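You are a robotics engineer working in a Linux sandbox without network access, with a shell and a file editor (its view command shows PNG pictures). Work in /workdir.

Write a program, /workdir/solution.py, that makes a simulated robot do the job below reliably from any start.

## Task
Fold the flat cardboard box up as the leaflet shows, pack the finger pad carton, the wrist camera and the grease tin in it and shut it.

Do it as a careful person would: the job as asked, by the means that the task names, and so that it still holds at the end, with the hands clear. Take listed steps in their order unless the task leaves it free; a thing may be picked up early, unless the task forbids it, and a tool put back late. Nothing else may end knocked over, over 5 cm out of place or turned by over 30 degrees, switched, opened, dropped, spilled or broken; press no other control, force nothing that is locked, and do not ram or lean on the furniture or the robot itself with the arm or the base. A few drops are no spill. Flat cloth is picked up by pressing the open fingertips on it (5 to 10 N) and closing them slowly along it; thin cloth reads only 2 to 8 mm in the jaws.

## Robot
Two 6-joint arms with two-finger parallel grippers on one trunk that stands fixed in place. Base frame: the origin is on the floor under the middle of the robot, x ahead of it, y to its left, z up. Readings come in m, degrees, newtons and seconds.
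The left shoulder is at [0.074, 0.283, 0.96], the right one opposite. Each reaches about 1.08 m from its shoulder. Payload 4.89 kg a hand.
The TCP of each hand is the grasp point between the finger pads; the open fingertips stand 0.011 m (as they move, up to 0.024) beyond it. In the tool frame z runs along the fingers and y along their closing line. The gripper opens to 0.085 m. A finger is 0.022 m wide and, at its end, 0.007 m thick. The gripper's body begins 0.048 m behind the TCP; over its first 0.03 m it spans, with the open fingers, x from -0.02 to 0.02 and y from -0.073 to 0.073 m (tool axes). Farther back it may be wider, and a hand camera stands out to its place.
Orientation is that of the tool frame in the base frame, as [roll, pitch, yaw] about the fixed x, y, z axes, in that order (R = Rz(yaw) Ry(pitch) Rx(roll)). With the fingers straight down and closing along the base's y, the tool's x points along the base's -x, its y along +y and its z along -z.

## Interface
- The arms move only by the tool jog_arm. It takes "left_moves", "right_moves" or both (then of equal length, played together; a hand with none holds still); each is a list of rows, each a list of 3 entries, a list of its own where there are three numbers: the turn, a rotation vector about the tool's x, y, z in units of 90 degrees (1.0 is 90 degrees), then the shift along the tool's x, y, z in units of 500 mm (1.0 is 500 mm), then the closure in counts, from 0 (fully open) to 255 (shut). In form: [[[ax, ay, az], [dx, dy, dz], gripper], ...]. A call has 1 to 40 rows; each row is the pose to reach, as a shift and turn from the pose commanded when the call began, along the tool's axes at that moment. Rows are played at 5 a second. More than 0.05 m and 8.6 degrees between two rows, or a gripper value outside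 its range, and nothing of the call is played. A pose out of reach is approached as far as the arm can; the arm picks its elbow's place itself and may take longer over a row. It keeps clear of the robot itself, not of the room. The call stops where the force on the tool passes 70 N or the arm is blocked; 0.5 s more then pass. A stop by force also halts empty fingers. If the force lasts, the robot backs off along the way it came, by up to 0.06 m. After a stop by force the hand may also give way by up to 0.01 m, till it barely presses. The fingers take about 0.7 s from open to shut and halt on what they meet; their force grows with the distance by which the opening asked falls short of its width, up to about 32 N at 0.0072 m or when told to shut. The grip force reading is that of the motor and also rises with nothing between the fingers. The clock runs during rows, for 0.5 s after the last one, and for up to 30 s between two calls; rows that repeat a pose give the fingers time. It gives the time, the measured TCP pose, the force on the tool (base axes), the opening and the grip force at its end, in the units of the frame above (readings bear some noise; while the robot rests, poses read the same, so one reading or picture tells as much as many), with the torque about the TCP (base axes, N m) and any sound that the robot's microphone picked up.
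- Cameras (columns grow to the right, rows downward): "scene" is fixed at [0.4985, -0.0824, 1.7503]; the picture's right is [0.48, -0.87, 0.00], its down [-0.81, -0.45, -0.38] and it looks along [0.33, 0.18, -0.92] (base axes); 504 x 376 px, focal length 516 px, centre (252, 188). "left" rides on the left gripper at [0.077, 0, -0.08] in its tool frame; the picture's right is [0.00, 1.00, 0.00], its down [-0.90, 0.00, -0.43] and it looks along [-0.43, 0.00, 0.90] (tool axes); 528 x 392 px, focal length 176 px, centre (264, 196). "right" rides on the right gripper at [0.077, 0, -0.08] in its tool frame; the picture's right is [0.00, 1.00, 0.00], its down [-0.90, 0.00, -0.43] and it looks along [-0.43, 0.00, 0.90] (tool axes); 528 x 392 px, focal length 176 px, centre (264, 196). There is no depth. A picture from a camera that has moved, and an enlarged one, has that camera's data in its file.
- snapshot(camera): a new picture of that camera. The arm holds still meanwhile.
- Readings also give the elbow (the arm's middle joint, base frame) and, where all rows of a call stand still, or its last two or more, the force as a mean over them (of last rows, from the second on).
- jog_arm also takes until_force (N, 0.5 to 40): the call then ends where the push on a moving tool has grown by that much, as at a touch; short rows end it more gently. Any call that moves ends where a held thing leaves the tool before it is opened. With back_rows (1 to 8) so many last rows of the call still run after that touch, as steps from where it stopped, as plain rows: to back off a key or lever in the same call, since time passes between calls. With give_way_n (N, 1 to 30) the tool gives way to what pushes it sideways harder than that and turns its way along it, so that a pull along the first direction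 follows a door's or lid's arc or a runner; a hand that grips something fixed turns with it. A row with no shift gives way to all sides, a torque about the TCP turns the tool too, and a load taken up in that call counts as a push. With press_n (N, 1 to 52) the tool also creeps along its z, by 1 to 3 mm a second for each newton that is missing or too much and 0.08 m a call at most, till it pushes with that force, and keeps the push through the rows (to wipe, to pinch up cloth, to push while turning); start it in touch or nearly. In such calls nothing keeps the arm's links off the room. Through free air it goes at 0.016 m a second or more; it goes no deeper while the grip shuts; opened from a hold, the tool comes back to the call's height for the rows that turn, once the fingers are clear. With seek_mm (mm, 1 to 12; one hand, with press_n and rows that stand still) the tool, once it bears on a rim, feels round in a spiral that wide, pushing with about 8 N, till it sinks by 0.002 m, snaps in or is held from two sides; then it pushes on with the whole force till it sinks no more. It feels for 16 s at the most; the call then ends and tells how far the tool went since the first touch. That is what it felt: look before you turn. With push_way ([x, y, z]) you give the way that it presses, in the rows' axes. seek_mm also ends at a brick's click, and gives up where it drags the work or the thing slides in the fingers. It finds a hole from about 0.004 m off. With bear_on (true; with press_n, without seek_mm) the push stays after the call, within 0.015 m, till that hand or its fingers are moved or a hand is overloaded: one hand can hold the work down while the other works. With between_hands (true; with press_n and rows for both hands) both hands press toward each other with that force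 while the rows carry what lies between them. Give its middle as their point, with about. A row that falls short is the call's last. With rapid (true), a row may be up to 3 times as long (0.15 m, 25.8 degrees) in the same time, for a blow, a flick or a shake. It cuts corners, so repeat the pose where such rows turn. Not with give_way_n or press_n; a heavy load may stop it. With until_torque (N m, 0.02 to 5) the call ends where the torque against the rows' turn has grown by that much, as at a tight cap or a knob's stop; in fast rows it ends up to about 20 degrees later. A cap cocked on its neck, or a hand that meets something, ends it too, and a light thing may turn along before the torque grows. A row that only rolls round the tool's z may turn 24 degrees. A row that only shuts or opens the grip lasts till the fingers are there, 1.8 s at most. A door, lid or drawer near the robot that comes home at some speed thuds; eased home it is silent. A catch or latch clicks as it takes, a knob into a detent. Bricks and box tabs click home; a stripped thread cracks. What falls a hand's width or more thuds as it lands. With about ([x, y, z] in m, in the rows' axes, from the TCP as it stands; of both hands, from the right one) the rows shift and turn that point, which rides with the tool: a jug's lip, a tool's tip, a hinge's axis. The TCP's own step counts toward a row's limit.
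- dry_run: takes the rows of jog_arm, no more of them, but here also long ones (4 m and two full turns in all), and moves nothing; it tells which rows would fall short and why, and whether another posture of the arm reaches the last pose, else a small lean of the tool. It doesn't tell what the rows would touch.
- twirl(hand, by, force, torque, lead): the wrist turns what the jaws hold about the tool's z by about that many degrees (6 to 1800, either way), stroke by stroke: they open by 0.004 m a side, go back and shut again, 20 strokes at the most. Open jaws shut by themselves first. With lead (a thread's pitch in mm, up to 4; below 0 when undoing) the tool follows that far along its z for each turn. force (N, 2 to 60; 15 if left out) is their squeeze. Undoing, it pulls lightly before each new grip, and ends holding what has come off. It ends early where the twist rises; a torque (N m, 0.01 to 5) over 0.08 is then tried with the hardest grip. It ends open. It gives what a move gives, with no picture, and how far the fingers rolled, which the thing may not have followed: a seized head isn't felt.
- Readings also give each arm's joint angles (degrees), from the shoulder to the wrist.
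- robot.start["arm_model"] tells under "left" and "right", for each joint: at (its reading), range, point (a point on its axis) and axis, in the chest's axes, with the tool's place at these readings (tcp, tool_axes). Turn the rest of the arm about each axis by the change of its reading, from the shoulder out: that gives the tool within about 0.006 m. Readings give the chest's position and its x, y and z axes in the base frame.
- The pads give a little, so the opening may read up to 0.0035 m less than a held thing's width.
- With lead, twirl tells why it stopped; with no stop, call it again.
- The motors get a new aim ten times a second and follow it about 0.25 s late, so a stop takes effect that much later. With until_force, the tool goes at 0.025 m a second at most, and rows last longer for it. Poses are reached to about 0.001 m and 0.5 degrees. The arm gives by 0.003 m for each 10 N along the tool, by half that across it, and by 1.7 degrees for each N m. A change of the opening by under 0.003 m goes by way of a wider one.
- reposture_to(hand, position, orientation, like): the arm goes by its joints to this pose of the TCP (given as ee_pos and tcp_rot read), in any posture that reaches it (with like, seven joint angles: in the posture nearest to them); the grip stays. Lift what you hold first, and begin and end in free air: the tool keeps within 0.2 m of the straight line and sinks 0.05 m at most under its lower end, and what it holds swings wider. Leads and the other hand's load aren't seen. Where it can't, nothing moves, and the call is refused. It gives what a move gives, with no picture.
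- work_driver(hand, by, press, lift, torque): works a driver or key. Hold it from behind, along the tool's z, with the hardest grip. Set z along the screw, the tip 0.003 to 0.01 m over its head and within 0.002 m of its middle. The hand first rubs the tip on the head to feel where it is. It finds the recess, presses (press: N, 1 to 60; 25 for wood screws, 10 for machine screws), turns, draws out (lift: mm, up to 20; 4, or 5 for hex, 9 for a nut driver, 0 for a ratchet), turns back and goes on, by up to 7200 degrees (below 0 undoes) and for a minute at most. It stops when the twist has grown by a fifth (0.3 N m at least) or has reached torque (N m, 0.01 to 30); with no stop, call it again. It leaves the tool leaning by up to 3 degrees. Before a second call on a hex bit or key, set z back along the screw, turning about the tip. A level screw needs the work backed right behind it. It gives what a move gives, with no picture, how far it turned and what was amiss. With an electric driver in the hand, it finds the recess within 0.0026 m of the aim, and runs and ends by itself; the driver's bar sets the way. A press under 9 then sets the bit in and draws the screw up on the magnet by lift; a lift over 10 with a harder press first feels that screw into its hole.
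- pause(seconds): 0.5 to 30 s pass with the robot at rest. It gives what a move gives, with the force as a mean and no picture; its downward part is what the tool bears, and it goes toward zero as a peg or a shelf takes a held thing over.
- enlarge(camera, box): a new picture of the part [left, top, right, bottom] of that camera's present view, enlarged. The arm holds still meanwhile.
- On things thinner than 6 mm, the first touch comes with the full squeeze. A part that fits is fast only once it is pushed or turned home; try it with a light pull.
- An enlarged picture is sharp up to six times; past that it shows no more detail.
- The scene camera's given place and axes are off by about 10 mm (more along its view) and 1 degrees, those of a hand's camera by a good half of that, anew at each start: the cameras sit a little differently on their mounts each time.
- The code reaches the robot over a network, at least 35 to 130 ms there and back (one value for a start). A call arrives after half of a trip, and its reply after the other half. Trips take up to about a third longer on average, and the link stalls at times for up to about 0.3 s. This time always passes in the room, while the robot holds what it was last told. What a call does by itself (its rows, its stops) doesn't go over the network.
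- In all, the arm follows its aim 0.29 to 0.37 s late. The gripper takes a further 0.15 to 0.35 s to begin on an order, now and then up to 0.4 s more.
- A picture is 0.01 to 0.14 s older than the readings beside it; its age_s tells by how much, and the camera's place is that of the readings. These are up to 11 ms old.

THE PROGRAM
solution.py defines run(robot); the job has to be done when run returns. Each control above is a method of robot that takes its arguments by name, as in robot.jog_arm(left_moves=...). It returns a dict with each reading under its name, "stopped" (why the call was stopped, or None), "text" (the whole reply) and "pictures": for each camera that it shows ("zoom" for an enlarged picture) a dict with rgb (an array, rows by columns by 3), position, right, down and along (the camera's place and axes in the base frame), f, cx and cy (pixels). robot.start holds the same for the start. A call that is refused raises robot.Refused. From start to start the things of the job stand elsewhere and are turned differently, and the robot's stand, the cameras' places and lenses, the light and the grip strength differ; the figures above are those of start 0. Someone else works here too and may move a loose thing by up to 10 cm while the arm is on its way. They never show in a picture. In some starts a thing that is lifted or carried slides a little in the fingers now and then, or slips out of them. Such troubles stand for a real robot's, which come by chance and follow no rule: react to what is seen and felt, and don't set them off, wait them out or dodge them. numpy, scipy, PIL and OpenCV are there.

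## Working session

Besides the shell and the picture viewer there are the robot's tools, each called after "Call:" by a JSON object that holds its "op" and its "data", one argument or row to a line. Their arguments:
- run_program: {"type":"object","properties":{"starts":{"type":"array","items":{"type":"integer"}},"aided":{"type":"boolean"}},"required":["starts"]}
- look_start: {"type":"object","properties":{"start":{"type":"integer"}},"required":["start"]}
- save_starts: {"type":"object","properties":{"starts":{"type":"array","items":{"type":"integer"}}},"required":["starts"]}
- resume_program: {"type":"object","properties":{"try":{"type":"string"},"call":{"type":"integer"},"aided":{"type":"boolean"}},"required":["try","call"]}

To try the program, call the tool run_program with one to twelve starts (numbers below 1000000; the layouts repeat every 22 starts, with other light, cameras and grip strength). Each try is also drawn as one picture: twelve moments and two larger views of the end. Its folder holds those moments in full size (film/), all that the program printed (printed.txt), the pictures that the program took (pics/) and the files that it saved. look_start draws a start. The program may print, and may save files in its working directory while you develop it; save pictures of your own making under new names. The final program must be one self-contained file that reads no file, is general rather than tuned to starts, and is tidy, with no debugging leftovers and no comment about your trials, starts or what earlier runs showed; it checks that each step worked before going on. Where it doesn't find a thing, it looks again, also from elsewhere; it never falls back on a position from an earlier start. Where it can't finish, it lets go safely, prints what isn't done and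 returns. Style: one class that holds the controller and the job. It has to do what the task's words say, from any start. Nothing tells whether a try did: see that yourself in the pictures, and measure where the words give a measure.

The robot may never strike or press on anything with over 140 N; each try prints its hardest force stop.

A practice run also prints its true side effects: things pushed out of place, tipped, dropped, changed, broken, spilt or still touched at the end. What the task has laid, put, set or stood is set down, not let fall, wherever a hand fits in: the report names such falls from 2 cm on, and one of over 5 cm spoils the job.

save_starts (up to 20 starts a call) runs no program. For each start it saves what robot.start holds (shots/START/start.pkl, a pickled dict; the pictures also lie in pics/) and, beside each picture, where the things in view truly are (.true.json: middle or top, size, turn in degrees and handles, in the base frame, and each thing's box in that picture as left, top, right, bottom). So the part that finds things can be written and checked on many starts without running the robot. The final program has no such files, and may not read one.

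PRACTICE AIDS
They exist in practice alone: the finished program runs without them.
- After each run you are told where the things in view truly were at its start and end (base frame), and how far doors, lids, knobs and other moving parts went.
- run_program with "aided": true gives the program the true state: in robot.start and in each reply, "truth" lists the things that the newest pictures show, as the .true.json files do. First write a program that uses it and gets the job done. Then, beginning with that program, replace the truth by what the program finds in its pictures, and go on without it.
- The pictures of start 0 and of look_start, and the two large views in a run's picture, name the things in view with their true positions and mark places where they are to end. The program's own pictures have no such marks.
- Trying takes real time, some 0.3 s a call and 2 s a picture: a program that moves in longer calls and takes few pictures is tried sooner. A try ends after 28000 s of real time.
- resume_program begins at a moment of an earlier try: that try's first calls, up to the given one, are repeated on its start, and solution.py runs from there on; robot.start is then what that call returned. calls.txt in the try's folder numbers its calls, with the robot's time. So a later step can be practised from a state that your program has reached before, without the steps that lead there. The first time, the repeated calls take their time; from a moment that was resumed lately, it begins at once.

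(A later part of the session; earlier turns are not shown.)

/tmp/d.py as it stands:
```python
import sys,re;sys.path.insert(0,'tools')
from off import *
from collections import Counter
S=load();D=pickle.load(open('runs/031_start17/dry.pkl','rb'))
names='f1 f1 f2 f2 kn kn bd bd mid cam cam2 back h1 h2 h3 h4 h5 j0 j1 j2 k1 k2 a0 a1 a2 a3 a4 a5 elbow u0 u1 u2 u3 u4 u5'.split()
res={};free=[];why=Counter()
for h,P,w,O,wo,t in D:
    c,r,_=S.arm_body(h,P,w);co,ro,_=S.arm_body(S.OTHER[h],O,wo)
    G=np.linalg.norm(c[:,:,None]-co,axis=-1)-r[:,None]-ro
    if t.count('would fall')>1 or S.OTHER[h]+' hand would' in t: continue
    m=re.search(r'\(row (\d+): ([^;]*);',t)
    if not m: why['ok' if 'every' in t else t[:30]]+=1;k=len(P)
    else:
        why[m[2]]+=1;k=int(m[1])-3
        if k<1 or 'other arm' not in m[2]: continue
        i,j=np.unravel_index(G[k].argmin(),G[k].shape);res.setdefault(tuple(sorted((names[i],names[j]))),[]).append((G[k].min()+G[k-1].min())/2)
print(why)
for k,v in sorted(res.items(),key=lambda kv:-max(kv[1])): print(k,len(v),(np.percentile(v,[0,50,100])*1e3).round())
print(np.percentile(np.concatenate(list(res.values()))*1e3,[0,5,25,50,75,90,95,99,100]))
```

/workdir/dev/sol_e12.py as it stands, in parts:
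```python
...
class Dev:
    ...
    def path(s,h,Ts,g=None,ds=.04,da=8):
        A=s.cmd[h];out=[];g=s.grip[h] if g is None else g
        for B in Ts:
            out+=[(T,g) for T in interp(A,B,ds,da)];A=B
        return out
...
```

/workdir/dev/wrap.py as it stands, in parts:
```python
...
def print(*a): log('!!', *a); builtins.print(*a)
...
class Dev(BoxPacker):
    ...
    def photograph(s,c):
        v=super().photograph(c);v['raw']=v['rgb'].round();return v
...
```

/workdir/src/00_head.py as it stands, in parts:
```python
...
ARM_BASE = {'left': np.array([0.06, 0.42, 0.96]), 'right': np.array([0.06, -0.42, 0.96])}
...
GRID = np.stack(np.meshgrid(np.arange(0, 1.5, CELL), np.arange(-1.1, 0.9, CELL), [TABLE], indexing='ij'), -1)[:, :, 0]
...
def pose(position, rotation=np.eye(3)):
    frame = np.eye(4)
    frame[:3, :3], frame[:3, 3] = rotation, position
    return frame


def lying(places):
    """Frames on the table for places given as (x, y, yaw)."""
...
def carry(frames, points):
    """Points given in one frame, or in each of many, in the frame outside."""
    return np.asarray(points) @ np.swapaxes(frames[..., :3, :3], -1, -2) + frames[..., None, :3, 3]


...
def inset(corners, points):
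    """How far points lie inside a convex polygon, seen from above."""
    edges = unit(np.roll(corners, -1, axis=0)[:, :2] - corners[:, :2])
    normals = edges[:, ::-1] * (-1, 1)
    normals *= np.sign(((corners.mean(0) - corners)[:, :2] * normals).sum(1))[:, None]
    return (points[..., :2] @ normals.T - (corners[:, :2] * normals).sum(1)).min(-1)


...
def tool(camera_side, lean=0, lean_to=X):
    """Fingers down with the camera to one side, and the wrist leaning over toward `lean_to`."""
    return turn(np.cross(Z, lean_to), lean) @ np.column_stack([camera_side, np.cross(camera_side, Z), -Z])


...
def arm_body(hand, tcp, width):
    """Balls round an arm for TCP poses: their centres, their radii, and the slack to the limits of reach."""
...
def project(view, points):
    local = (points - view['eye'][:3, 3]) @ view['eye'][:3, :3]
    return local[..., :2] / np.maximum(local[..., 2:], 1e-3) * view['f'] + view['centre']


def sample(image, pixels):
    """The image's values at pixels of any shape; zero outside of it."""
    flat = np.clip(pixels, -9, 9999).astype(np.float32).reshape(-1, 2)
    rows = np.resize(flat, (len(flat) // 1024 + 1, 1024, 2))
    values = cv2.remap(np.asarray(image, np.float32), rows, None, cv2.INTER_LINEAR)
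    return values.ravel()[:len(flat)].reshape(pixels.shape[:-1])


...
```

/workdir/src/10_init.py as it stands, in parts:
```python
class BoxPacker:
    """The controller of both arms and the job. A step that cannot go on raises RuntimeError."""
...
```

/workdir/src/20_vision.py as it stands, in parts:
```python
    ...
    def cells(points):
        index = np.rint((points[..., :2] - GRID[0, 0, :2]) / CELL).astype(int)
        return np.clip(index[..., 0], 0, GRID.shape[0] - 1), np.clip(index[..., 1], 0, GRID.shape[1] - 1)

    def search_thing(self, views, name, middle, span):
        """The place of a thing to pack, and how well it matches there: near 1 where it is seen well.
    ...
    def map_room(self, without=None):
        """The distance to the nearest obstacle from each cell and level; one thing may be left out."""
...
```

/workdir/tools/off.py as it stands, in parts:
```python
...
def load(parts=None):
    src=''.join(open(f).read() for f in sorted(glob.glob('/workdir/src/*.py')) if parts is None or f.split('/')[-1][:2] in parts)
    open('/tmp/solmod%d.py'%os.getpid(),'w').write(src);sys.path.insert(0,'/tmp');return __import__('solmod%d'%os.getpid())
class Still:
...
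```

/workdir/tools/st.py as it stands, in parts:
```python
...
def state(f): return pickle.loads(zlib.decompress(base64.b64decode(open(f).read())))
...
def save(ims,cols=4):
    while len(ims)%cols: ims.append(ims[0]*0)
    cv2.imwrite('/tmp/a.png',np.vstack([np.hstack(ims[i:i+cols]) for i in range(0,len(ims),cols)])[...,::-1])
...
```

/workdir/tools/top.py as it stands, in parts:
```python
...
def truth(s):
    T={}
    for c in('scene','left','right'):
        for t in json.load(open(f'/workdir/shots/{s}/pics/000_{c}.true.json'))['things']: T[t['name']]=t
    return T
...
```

```bash
cd /workdir && ls runs/035_start42/pics | sed -n '1,400p' | tr '\n' ' ' | tail -c 2500; echo; cat runs/035_start42/pics/511_right.json; sed -n '452,478p' runs/035_start42/calls.txt | cut -c1-150; cat tools/off.py tools/st.py | head -80
```

```text
g 398_left.json 398_left.png 399_right.json 399_right.png 412_scene.json 412_scene.png 413_left.json 413_left.png 414_right.json 414_right.png 418_left.json 418_left.png 419_right.json 419_right.png 427_left.json 427_left.png 428_right.json 428_right.png 441_scene.json 441_scene.png 442_left.json 442_left.png 443_right.json 443_right.png 447_left.json 447_left.png 448_right.json 448_right.png 456_left.json 456_left.png 457_right.json 457_right.png 467_scene.json 467_scene.png 468_left.json 468_left.png 469_right.json 469_right.png 473_right.json 473_right.png 481_left.json 481_left.png 482_right.json 482_right.png 488_right.json 488_right.png 490_scene.json 490_scene.png 491_left.json 491_left.png 492_right.json 492_right.png 496_right.json 496_right.png 504_left.json 504_left.png 505_right.json 505_right.png 511_right.json 511_right.png 513_scene.json 513_scene.png 514_left.json 514_left.png 515_right.json 515_right.png 517_right.json 517_right.png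 518_scene.json 518_scene.png 521_left.json 521_left.png 522_scene.json 522_scene.png 525_right.json 525_right.png 526_scene.json 526_scene.png 529_left.json 529_left.png 530_scene.json 530_scene.png 534_scene.json 534_scene.png 535_left.json 535_left.png 536_right.json 536_right.png 538_right.json 538_right.png 539_scene.json 539_scene.png 542_left.json 542_left.png 543_scene.json 543_scene.png 546_right.json 546_right.png 547_scene.json 547_scene.png 550_left.json 550_left.png 551_scene.json 551_scene.png 555_scene.json 555_scene.png 556_left.json 556_left.png 557_right.json 557_right.png 559_right.json 559_right.png 560_scene.json 560_scene.png 563_left.json 563_left.png 564_scene.json 564_scene.png 567_right.json 567_right.png 568_scene.json 568_scene.png 571_left.json 571_left.png 572_scene.json 572_scene.png 576_scene.json 576_scene.png 577_left.json 577_left.png 578_right.json 578_right.png 580_right.json 580_right.png 581_scene.json 581_scene.png 584_left.json 584_left.png 585_scene.json 585_scene.png 588_right.json 588_right.png 589_scene.json 589_scene.png 592_left.json 592_left.png 593_scene.json 593_scene.png 597_scene.json 597_scene.png 598_left.json 598_left.png 599_right.json 599_right.png 601_right.json 601_right.png 602_scene.json 602_scene.png 605_left.json 605_left.png 606_scene.json 606_scene.png 609_right.json 609_right.png 610_scene.json 610_scene.png 613_left.json 613_left.png 614_scene.json 614_scene.png 618_scene.json 618_scene.png 619_left.json 619_left.png 620_right.json 620_right.png 
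{"position": [0.5947, 0.175, 0.9371], "right": [-0.6197, 0.7848, -0.0018], "down": [0.707, 0.5593, 0.4329], "along": [0.3409, 0.267, -0.9014], "f": 175.5, "cx": 264.0, "cy": 196.0, "age_s": 0.037}452 997.7 s snapshot
453 1004.5 s jog_arm
454 1005.8 s jog_arm
455 1006.7 s jog_arm
456 1006.7 s snapshot
457 1008.4 s jog_arm
458 1010.9 s jog_arm
459 1012.8 s jog_arm
460 1014.1 s jog_arm
461 1017.4 s jog_arm
462 1018.5 s jog_arm
463 1019.5 s jog_arm
464 1019.5 s snapshot
465 1019.6 s snapshot
466 1024.3 s jog_arm
467 1026.3 s jog_arm
468 1028.0 s jog_arm
469 1029.9 s jog_arm
470 1032.0 s jog_arm
471 1032.0 s snapshot
472 1035.9 s jog_arm
473 1035.9 s snapshot
474 1036.0 s snapshot
475 1036.1 s snapshot
476 1043.5 s jog_arm
477 1043.5 s snapshot
478 1043.6 s snapshot
import os,sys,pickle,time,glob,json,numpy as np,cv2
sys.path.insert(0,'/workdir/tools')
from top import truth
def load(parts=None):
    src=''.join(open(f).read() for f in sorted(glob.glob('/workdir/src/*.py')) if parts is None or f.split('/')[-1][:2] in parts)
    open('/tmp/solmod%d.py'%os.getpid(),'w').write(src);sys.path.insert(0,'/tmp');return __import__('solmod%d'%os.getpid())
class Still:
    def __init__(s,n): s.start=pickle.load(open(f'/workdir/shots/{n}/start.pkl','rb'))
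    def snapshot(s,camera): return s.start
def true_place(T):
    T={k.replace('flat cardboard box','').strip() or 'box':v for k,v in T.items()}
    P={'left side':(-.0915,0),'right side':(.0915,0),'back wall':(0,.0865),'front wall':(0,-.0865)}
    a=[(0,0)];b=[T['box']['centre'][:2]]
    for k,v in P.items():
        if k in T: a.append(v);b.append(T[k]['pivot'][:2])
    flat=lambda *n:all(k in T and abs(T[k]['now'])<1.5 for k in n)
    if flat('back wall','lid flap','lid'): a.append((0,.3025));b.append(T['lid flap']['pivot'][:2])
    if flat('back wall','lid'):
        for k,x in(('left lid wing',-.087),('right lid wing',.087)):
            if k in T: a.append((x,.2211));b.append(T[k]['pivot'][:2])
    a=np.array(a)@[1,1j];b=np.array(b)@[1,1j];r=((b-b.mean())*np.conj(a-a.mean())).sum()
    r=r/abs(r) if len(a)>1 else np.exp(1j*np.radians(T['box']['yaw']));c=b.mean()-r*a.mean()
    return np.array([c.real,c.imag,np.degrees(np.angle(r))])
"draws the saved states of a run: st.py run [calls...]"
import sys,zlib,base64;sys.path.insert(0,'/workdir/tools')
from off import *
def state(f): return pickle.loads(zlib.decompress(base64.b64decode(open(f).read())))
def draw(S,b,label):
    im=np.zeros(S.GRID.shape,'u1');im[S.inset(b.table,S.GRID)>0]=(0,90,0);im[...,2]=np.where(b.easel>0,80+b.easel*600,0)
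    im[b.cells(S.carry(S.lying(b.place),S.panel_points(b.bends,.004)))]=(150,120,80);im[b.clutter>0]=0;im[...,0]=np.where(b.clutter>0,np.minimum(120+b.clutter*1400,255),im[...,0])
    for p in b.things.values():
        if p is not None: cv2.circle(im,tuple(int(k) for k in b.cells(p)[::-1]),1,(255,255,255),-1)
    im=np.ascontiguousarray(im[270:30:-1,370:90:-1]);cv2.putText(im,label,(5,16),0,.5,(255,255,255),1);return im
def save(ims,cols=4):
    while len(ims)%cols: ims.append(ims[0]*0)
    cv2.imwrite('/tmp/a.png',np.vstack([np.hstack(ims[i:i+cols]) for i in range(0,len(ims),cols)])[...,::-1])
if __name__=='__main__':
    S=load();ims=[]
    for f in sorted(glob.glob('/workdir/runs/%s*/s0*.txt'%sys.argv[1])):
        if sys.argv[2:] and str(int(f[-8:-4])) not in sys.argv[2:]: continue
        b=S.BoxPacker(Still(17));b.__dict__.update(state(f));ims.append(draw(S,b,f[-8:-4]))
    save(ims)
```

```bash
cd /workdir && cat > tools/pv.py <<'E'
"views from a run's pictures: pv.mk(run, statecall) -> b ; pv.view(b, run, '511_right')"
import sys;sys.path.insert(0,'/workdir/tools')
from st import *
S=load();np.set_printoptions(precision=2,suppress=True,linewidth=200)
class Pic:
    def __init__(s): s.start=Still(0).start
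    def snapshot(s,camera): return {'pictures':{camera:s.p}}
def mk(run,call):
    b=S.BoxPacker(Pic());b.__dict__.update(state('/workdir/runs/%s/s%04d.txt'%(run,call)));b.map_room();return b
def view(b,run,name,width=S.WIDE):
    f='/workdir/runs/%s/pics/%s'%(run,name);p=json.load(open(f+'.json'));p['rgb']=cv2.imread(f+'.png')[...,::-1];b.robot.p=p;c=name.split('_')[1]
    far=S.pose(np.array([0.3,0.9,1.3]),S.tool(-S.X));bodies={h:far for h in S.HANDS}
    if c!='scene':
        Rc=np.column_stack([p[k] for k in('right','down','along')]);Rt=np.column_stack([(0,1,0),(-.9026,0,-.4305),(-.4305,0,.9026)]);R=Rc@Rt.T
        bodies[c]=S.pose(np.array(p['position'])-R@(.077,0,-.08),R)
    b.body=lambda h:S.arm_body(h,bodies[h],width)[:2]
    return b.photograph(c)
E
cat > /tmp/t.py <<'E'
import sys;sys.path.insert(0,'/workdir/tools')
from pv import *
r='035_start42';b=mk(r,475);v=view(b,r,'511_right')
spot=S.carry(S.lying(b.place),[(.048,.044,0)])[0]
print(b.search_thing([v],'wrist camera',spot[:2],.03),spot)
px=S.project(v,spot+S.Z*.019);print(px)
x,y=px.astype(int);sl=np.s_[max(y-70,0):y+70,x-90:x+90]
ims=[v['rgb'][sl]]+[np.dstack([v[k][sl]*255]*3) for k in('card','table','black','clear')]
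ims.append(np.dstack([np.clip(v['hues'][0][sl]*400,0,255)]*3))
ims=[cv2.resize(np.uint8(i),None,fx=2,fy=2) for i in ims];save(ims,3)
E
python /tmp/t.py
```

```text
(array([ 0.66,  0.23, 39.38]), np.float32(0.04333186)) [0.65 0.22 0.74]
[266.39 186.4 ]
```

View /tmp/a.png

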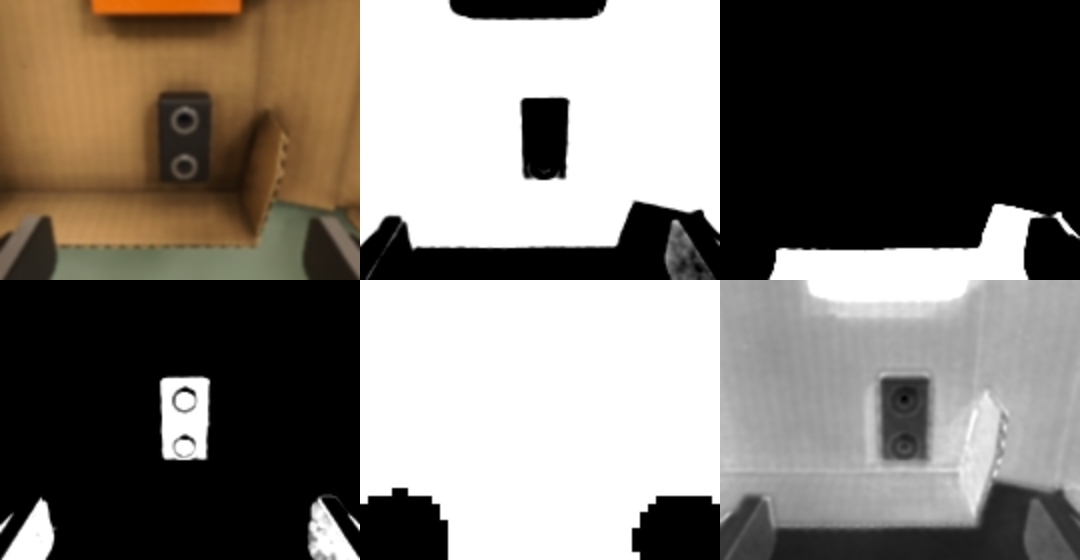

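```bash
cd /workdir && cat > /tmp/t.py <<'E'
import sys;sys.path.insert(0,'/workdir/tools')
from pv import *
r='035_start42';b=mk(r,475);v=view(b,r,'511_right')
spot=S.carry(S.lying(b.place),[(.048,.044,0)])[0]
keep={}
o=S.best_place
def bp(clues,*a): keep['c']=clues;return o(clues,*a)
S.best_place=bp
p,q=b.search_thing([v],'wrist camera',spot[:2],.03);print(p,q,b.place,b.table, S.inset(b.table,spot))
plan,tint,_=keep['c'][0];body=keep['c'][1][1]
ims=[np.dstack([np.clip(k*255,0,255)]*3) for k in(tint,body+.5)]
for pl,im,pts in keep['c']: print(S.sample(im,S.project(plan,S.carry(S.lying(p),pts))).mean())
ims=[cv2.resize(np.uint8(i),None,fx=4,fy=4) for i in ims];save(ims,2)
E
python /tmp/t.py
```

```text
[ 0.66  0.23 39.38] 0.04333186 [ 0.64  0.16 38.98] [[ 0.3   0.34  0.74]
 [ 1.31 -0.63  0.74]
 [ 1.76 -0.17  0.74]
 [ 0.75  0.81  0.74]] 0.16183797521823062
1.0
0.025260998
0.4939467
```

View /tmp/a.png

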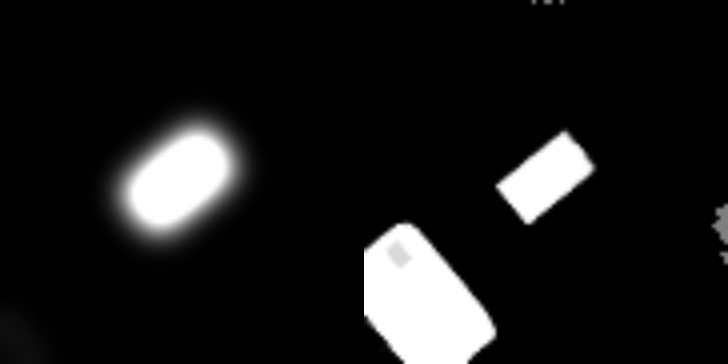

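```bash
cd /workdir && sed -n '/packing the grease/,$p' runs/035_start25/log.txt | cut -c1-220; sed -n '445,520p' runs/035_start25/calls.txt | tr '\n' ';' | cut -c1-2500; ls runs/035_start25/pics | grep png | tail -32 | tr '\n' ' '; cat runs/035_start25/printed.txt; grep -h MOVED runs/03[2345]*/log.txt | cut -c1-120
```

```text
packing the grease tin #447 t=983
  way grease tin 18
  drag
  packed False
  look #459 0.99  [ 0.6 -0.8  0.2]  
packing the grease tin #459 t=1012
  way grease tin 18
  carry right lean 0 span 46 [-48. -28.] [-167.3  -37.4 -180.1]
!! packing the grease tin: the grease tin is not where it was
  look #468 0.99  [ 0.7 -0.8  0.2]  
packing the grease tin #468 t=1028
  way grease tin 18
  carry right lean 39 span 46 [ -89.9 -356.3] None
!! packing the grease tin: the fingers came down on the grease tin
  look #483 0.98  [ 0.7 -0.8  0.2]  
packing the grease tin #483 t=1062
  way grease tin 18
  drag
  packed False
  look #495 0.99  [ 0.7 -0.8  0.2]  
packing the grease tin #495 t=1091
  way grease tin 18
  carry right lean 0 span 46 [-48. -28.] [-167.   -39.7 -145.6]
!! packing the grease tin: the grease tin is not where it was
  look #504 0.99  [ 0.7 -0.8  0.2]  
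packing the grease tin #504 t=1113
  way grease tin 18
  carry right lean 48 span 46 [ -89.4 -342.8] None
!! packing the grease tin: the fingers came down on the grease tin
  look #519 0.98  [ 0.7 -0.9  0.2]  
packing the grease tin #519 t=1150
!! Stopped: packing the grease tin fails again and again. Not done: packing the grease tin, shutting the lid
end calls 519 pics 154 time 1150 real 1647 cpu 204 mem 498
445 982.8 s snapshot;446 982.9 s snapshot;447 983.0 s snapshot;448 993.2 s jog_arm;449 994.9 s jog_arm;450 995.8 s jog_arm;451 995.9 s snapshot;452 998.6 s jog_arm;453 1004.9 s jog_arm;454 1006.5 s jog_arm;455 1007.9 s jog_arm;456 1012.1 s jog_arm;457 1012.2 s snapshot;458 1012.3 s snapshot;459 1012.4 s snapshot;460 1019.8 s jog_arm;461 1021.1 s jog_arm;462 1022.0 s jog_arm;463 1022.1 s snapshot;464 1023.3 s jog_arm;465 1027.6 s jog_arm;466 1027.7 s snapshot;467 1027.8 s snapshot;468 1027.8 s snapshot;469 1037.6 s jog_arm;470 1037.6 s snapshot;471 1037.7 s snapshot;472 1044.9 s jog_arm;473 1050.0 s jog_arm;474 1051.5 s jog_arm;475 1052.5 s jog_arm;476 1052.5 s snapshot;477 1054.1 s jog_arm;478 1056.1 s jog_arm;479 1057.6 s jog_arm;480 1062.2 s jog_arm;481 1062.3 s snapshot;482 1062.4 s snapshot;483 1062.5 s snapshot;484 1072.3 s jog_arm;485 1074.0 s jog_arm;486 1074.9 s jog_arm;487 1075.0 s snapshot;488 1077.8 s jog_arm;489 1083.9 s jog_arm;490 1085.6 s jog_arm;491 1086.9 s jog_arm;492 1091.0 s jog_arm;493 1091.0 s snapshot;494 1091.1 s snapshot;495 1091.2 s snapshot;496 1101.7 s jog_arm;497 1103.0 s jog_arm;498 1103.9 s jog_arm;499 1104.0 s snapshot;500 1105.2 s jog_arm;501 1112.6 s jog_arm;502 1112.7 s snapshot;503 1112.8 s snapshot;504 1112.8 s snapshot;505 1122.3 s jog_arm;506 1122.4 s snapshot;507 1122.5 s snapshot;508 1129.7 s jog_arm;509 1136.2 s jog_arm;510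 1137.7 s jog_arm;511 1138.6 s jog_arm;512 1138.7 s snapshot;513 1140.1 s jog_arm;514 1142.8 s jog_arm;515 1144.5 s jog_arm;516 1149.6 s jog_arm;517 1149.6 s snapshot;518 1149.7 s snapshot;519 1149.8 s snapshot;
480_right.png 482_scene.png 483_left.png 484_right.png 488_right.png 494_scene.png 495_left.png 496_right.png 500_right.png 503_scene.png 504_left.png 505_right.png 507_right.png 508_scene.png 513_right.png 518_scene.png 519_left.png 520_right.png 524_right.png 530_scene.png 531_left.png 532_right.png 536_right.png 539_scene.png 540_left.png 541_right.png 543_right.png 544_scene.png 549_right.png 554_scene.png 555_left.png 556_right.png packing the grease tin: the grease tin is not where it was
packing the grease tin: the fingers came down on the grease tin
packing the grease tin: the grease tin is not where it was
packing the grease tin: the fingers came down on the grease tin
Stopped: packing the grease tin fails again and again. Not done: packing the grease tin, shutting the lid
  look #319 0.98 MOVED [ 5.2 -1.5 -1.7] [-0.8 -0.7  0.2] ns=89(90) nfe=90(90) wt=81(90) iw=98(90) fw=90(90) 
  look #317 0.98 MOVED [ 5.5  0.1 -2.8] [ 0.1 -0.5 -0.2] ns=89(90) nfe=90(90) wt=82(90) iw=97(90) fw=90(90) 
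  look #674 0.25 MOVED [-97.9 124.9  -2.9] [ -3.7 159.7  -2.5] flap=63(90) bw=10(90) ASTRAY
```

```bash
cd /workdir && cat tools/mont.py; P=runs/035_start25/pics; python - <<'E'
import cv2,numpy as np
P='/workdir/runs/035_start25/pics/'
a=[cv2.imread(P+n+'.png') for n in('488_right','513_right','524_right','549_right')]
cv2.imwrite('/tmp/a.png',np.vstack([np.hstack(a[:2]),np.hstack(a[2:])]))
E
cat $P/488_right.json $P/513_right.json
```

```text
import sys
from PIL import Image
out=sys.argv[1]; cols=int(sys.argv[2]); sc=float(sys.argv[3])
ims=[Image.open(f).convert('RGB') for f in sys.argv[4:]]
w=int(max(i.size[0] for i in ims)*sc);h=int(max(i.size[1] for i in ims)*sc)
rows=(len(ims)+cols-1)//cols
W=Image.new('RGB',(w*cols,h*rows))
for k,i in enumerate(ims): W.paste(i.resize((int(i.size[0]*sc),int(i.size[1]*sc)),Image.LANCZOS),((k%cols)*w,(k//cols)*h))
W.save(out)
{"position": [1.0343, -0.1958, 0.9002], "right": [-0.475, -0.7049, -0.5268], "down": [-0.7421, 0.6426, -0.1908], "along": [0.473, 0.3004, -0.8283], "f": 175.5, "cx": 264.0, "cy": 196.0, "age_s": 0.015}{"position": [0.9096, -0.1552, 0.8315], "right": [-0.0327, 0.9995, -0.0064], "down": [0.4112, 0.0192, 0.9114], "along": [0.911, 0.0272, -0.4116], "f": 175.5, "cx": 264.0, "cy": 196.0, "age_s": 0.026}
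```

View /tmp/a.png

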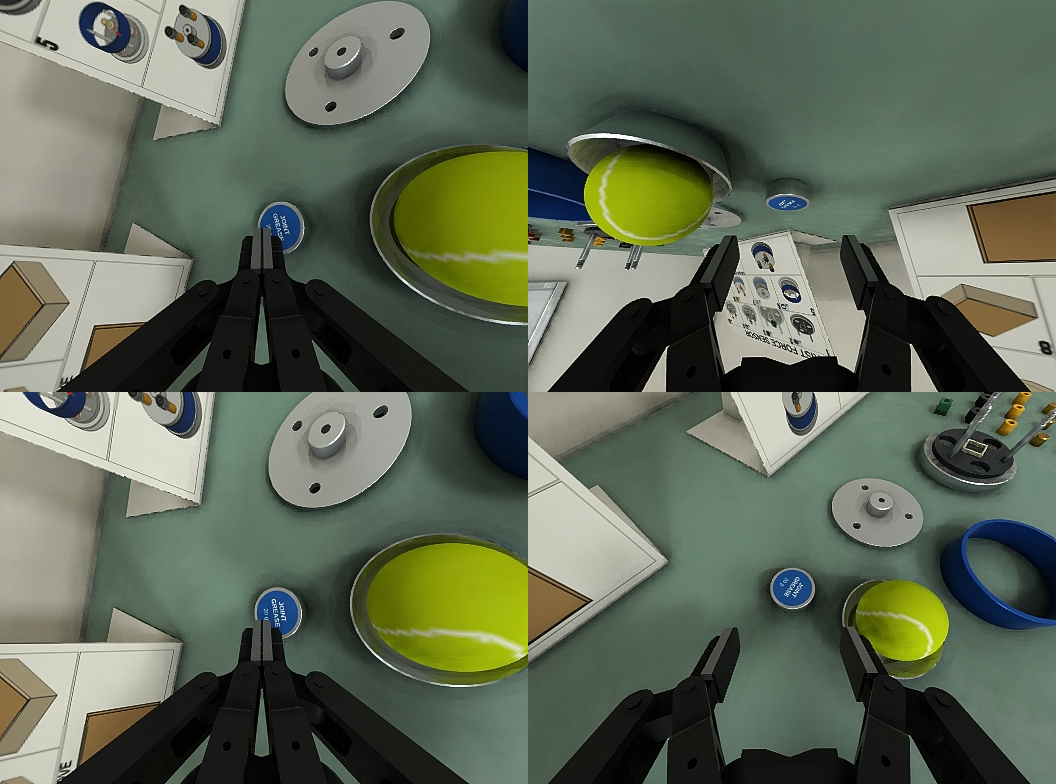

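```bash
cd /workdir && cat > /tmp/t.py <<'E'
import sys;sys.path.insert(0,'/workdir/tools')
from pv import *
for n in range(22):
    T=truth(n);o=[]
    for name in S.THINGS:
        c=np.array(T[name]['centre'][:2]);d=np.linalg.norm(c-S.ARM_BASE['right'][:2]);dl=np.linalg.norm(c-S.ARM_BASE['left'][:2])
        near=[]
        for k,t in T.items():
            if k==name or 'centre' not in t or 'size' not in t or 'cardboard' in k: continue
            R=S.lying([*t['centre'][:2],t.get('yaw',0)]);loc=(c-R[:2,3])@R[:2,:2];g=np.linalg.norm(np.maximum(abs(loc)-np.array(t['size'][:2])/2,0))
            if g<.065 and t['centre'][2]>.73: near.append('%s %.0f h%.0f'%(k[:10],g*1e3,t['size'][2]*1e3))
        o.append('%s %.2f %s'%(name[0],min(d,dl),near))
    print(n,' | '.join(o))
T=truth(3)
for k,t in T.items():
    if 'centre' in t and 'cardboard' not in k: print(k,t['centre'],t.get('size'),t.get('yaw'))
E
python /tmp/t.py; python tools/st.py 035_start25 447 468 483 504
```

```text
0 f 1.00 [] | w 1.01 [] | g 0.87 []
1 f 0.97 [] | w 0.92 ['grease tin 61 h19'] | g 0.86 ['wrist came 56 h19']
2 f 0.80 [] | w 1.05 [] | g 0.88 ['finger pad 58 h20']
3 f 0.98 [] | w 0.86 [] | g 1.06 []
4 f 1.04 [] | w 0.78 [] | g 0.89 []
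5 f 0.71 [] | w 0.88 ['grease tin 50 h19'] | g 0.93 []
6 f 0.78 [] | w 0.81 [] | g 0.90 []
7 f 0.83 [] | w 0.75 ['finger pad 59 h20'] | g 0.94 []
8 f 0.86 [] | w 0.75 [] | g 1.00 []
9 f 0.87 [] | w 0.78 [] | g 0.72 []
10 f 0.89 [] | w 0.76 [] | g 1.00 []
11 f 0.96 [] | w 0.77 [] | g 0.85 []
12 f 0.96 ['grease tin 51 h19'] | w 0.73 ['tennis bal 53 h66', 'odds dish 42 h27'] | g 0.95 ['finger pad 60 h20']
13 f 0.59 [] | w 0.54 [] | g 0.43 []
14 f 0.91 [] | w 1.01 [] | g 0.94 []
15 f 0.80 ['grease tin 52 h19'] | w 0.78 [] | g 0.72 ['finger pad 63 h20']
16 f 0.88 [] | w 0.78 [] | g 0.67 []
17 f 0.86 [] | w 0.81 [] | g 0.95 []
18 f 0.89 [] | w 0.89 [] | g 1.04 []
19 f 0.63 ['odds dish 64 h27'] | w 0.44 [] | g 0.59 []Traceback (most recent call last):
  File "/tmp/t.py", line 4, in <module>
    T=truth(n);o=[]
  File "/workdir/tools/top.py", line 11, in truth
    for t in json.load(open(f'/workdir/shots/{s}/pics/000_{c}.true.json'))['things']: T[t['name']]=t
                       ~~~~^^^^^^^^^^^^^^^^^^^^^^^^^^^^^^^^^^^^^^^^^^^^^^
FileNotFoundError: [Errno 2] No such file or directory: '/workdir/shots/20/pics/000_scene.true.json'
```

```bash
cd /workdir && ls shots | sort -n | tr '\n' ' '; sed -i 's/range(22)/range(0)/' /tmp/t.py; cat >> /tmp/t.py <<'E'
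ims=[]
for c in (447,468,504):
    b=mk('035_start25',c);print(b.things)
    im=np.zeros(S.GRID.shape,'u1');im[S.inset(b.table,S.GRID)>0]=(0,90,0);im[...,2]=np.where(b.easel>0,80+b.easel*600,0);im[b.clutter>0]=0;im[...,0]=np.where(b.clutter>0,np.minimum(100+b.clutter*2000,255),im[...,0])
    i,j=b.cells(np.array([1.05,-.17]));im=cv2.resize(im[i-35:i+35,j-35:j+35],None,fx=6,fy=6,interpolation=0)
    for k,t in T.items():
        if 'centre' in t and 'cardboard' not in k and 'size' in t:
            u=(np.array(t['centre'][:2])-S.GRID[i-35,j-35,:2])/.005*6+3;cv2.circle(im,(int(u[1]),int(u[0])),int(t['size'][0]/2/.005*6),(255,255,255))
    ims.append(np.ascontiguousarray(im[::-1,::-1]))
save(ims,3)
E
python /tmp/t.py
```

```text
0 1 2 3 4 5 6 7 8 9 10 11 12 13 14 15 16 17 18 19 finger pad carton [0.981, -0.083, 0.75] [0.07, 0.044, 0.02] 68.0
wrist camera [0.902, -0.267, 0.749] [0.052, 0.03, 0.019] 57.0
grease tin [1.084, -0.147, 0.749] [0.046, 0.046, 0.019] 161.0
{'grease tin': array([ 1.08, -0.15,  3.75])}
{'grease tin': None}
{'grease tin': None}
```

View /tmp/a.png

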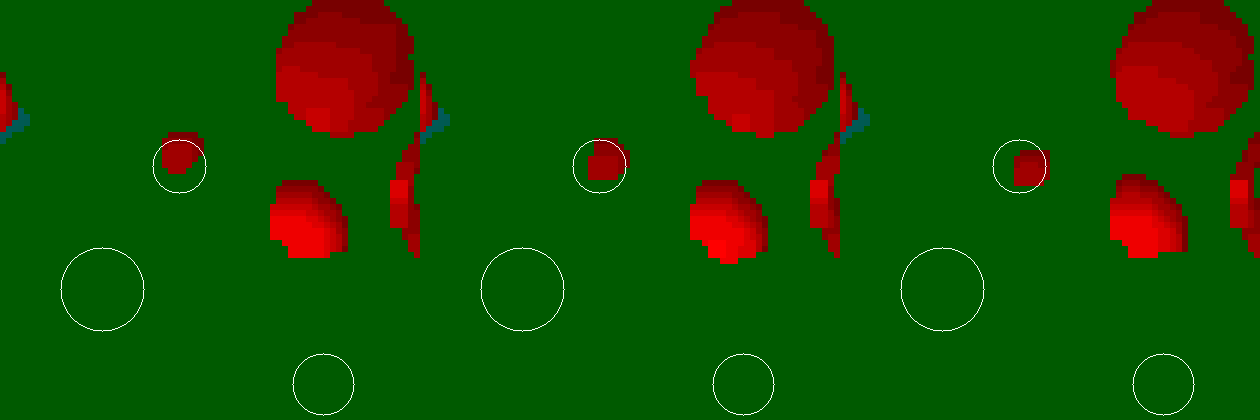

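```bash
cd /workdir && cat > /tmp/t.py <<'E'
import sys;sys.path.insert(0,'/workdir/tools')
from pv import *
from collections import defaultdict
D=defaultdict(list)
for n in range(20):
    for k,t in truth(n).items():
        if 'cardboard' not in k and k not in S.THINGS: D[k].append((n,t.get('size'),t.get('centre')))
for k,v in D.items(): print(k,v[0][1],[(a[0]) for a in v])
for k in D:
    if 'dish' in k: print([(a[0],a[2][:2]) for a in D[k]])
E
python /tmp/t.py; python tools/mont.py /tmp/a.png 4 0.62 $(for n in 0 1 2 3 4 8 10 12 14 16 18 19; do echo shots/$n/pics/000_scene.png; done)
```

```text
box leaflet [0.42, 0.193, 0.265] [2, 6, 7, 8, 11, 17, 18]
tennis ball [0.066, 0.066, 0.066] [8, 12, 13, 19]
odds dish [0.09, 0.088, 0.027] [8, 12, 13, 19]
housing ring [0.122, 0.12, 0.03] [13]
[(8, [0.96, -0.298]), (12, [0.842, -0.193]), (13, [0.459, -0.72]), (19, [0.503, -0.717])]
```

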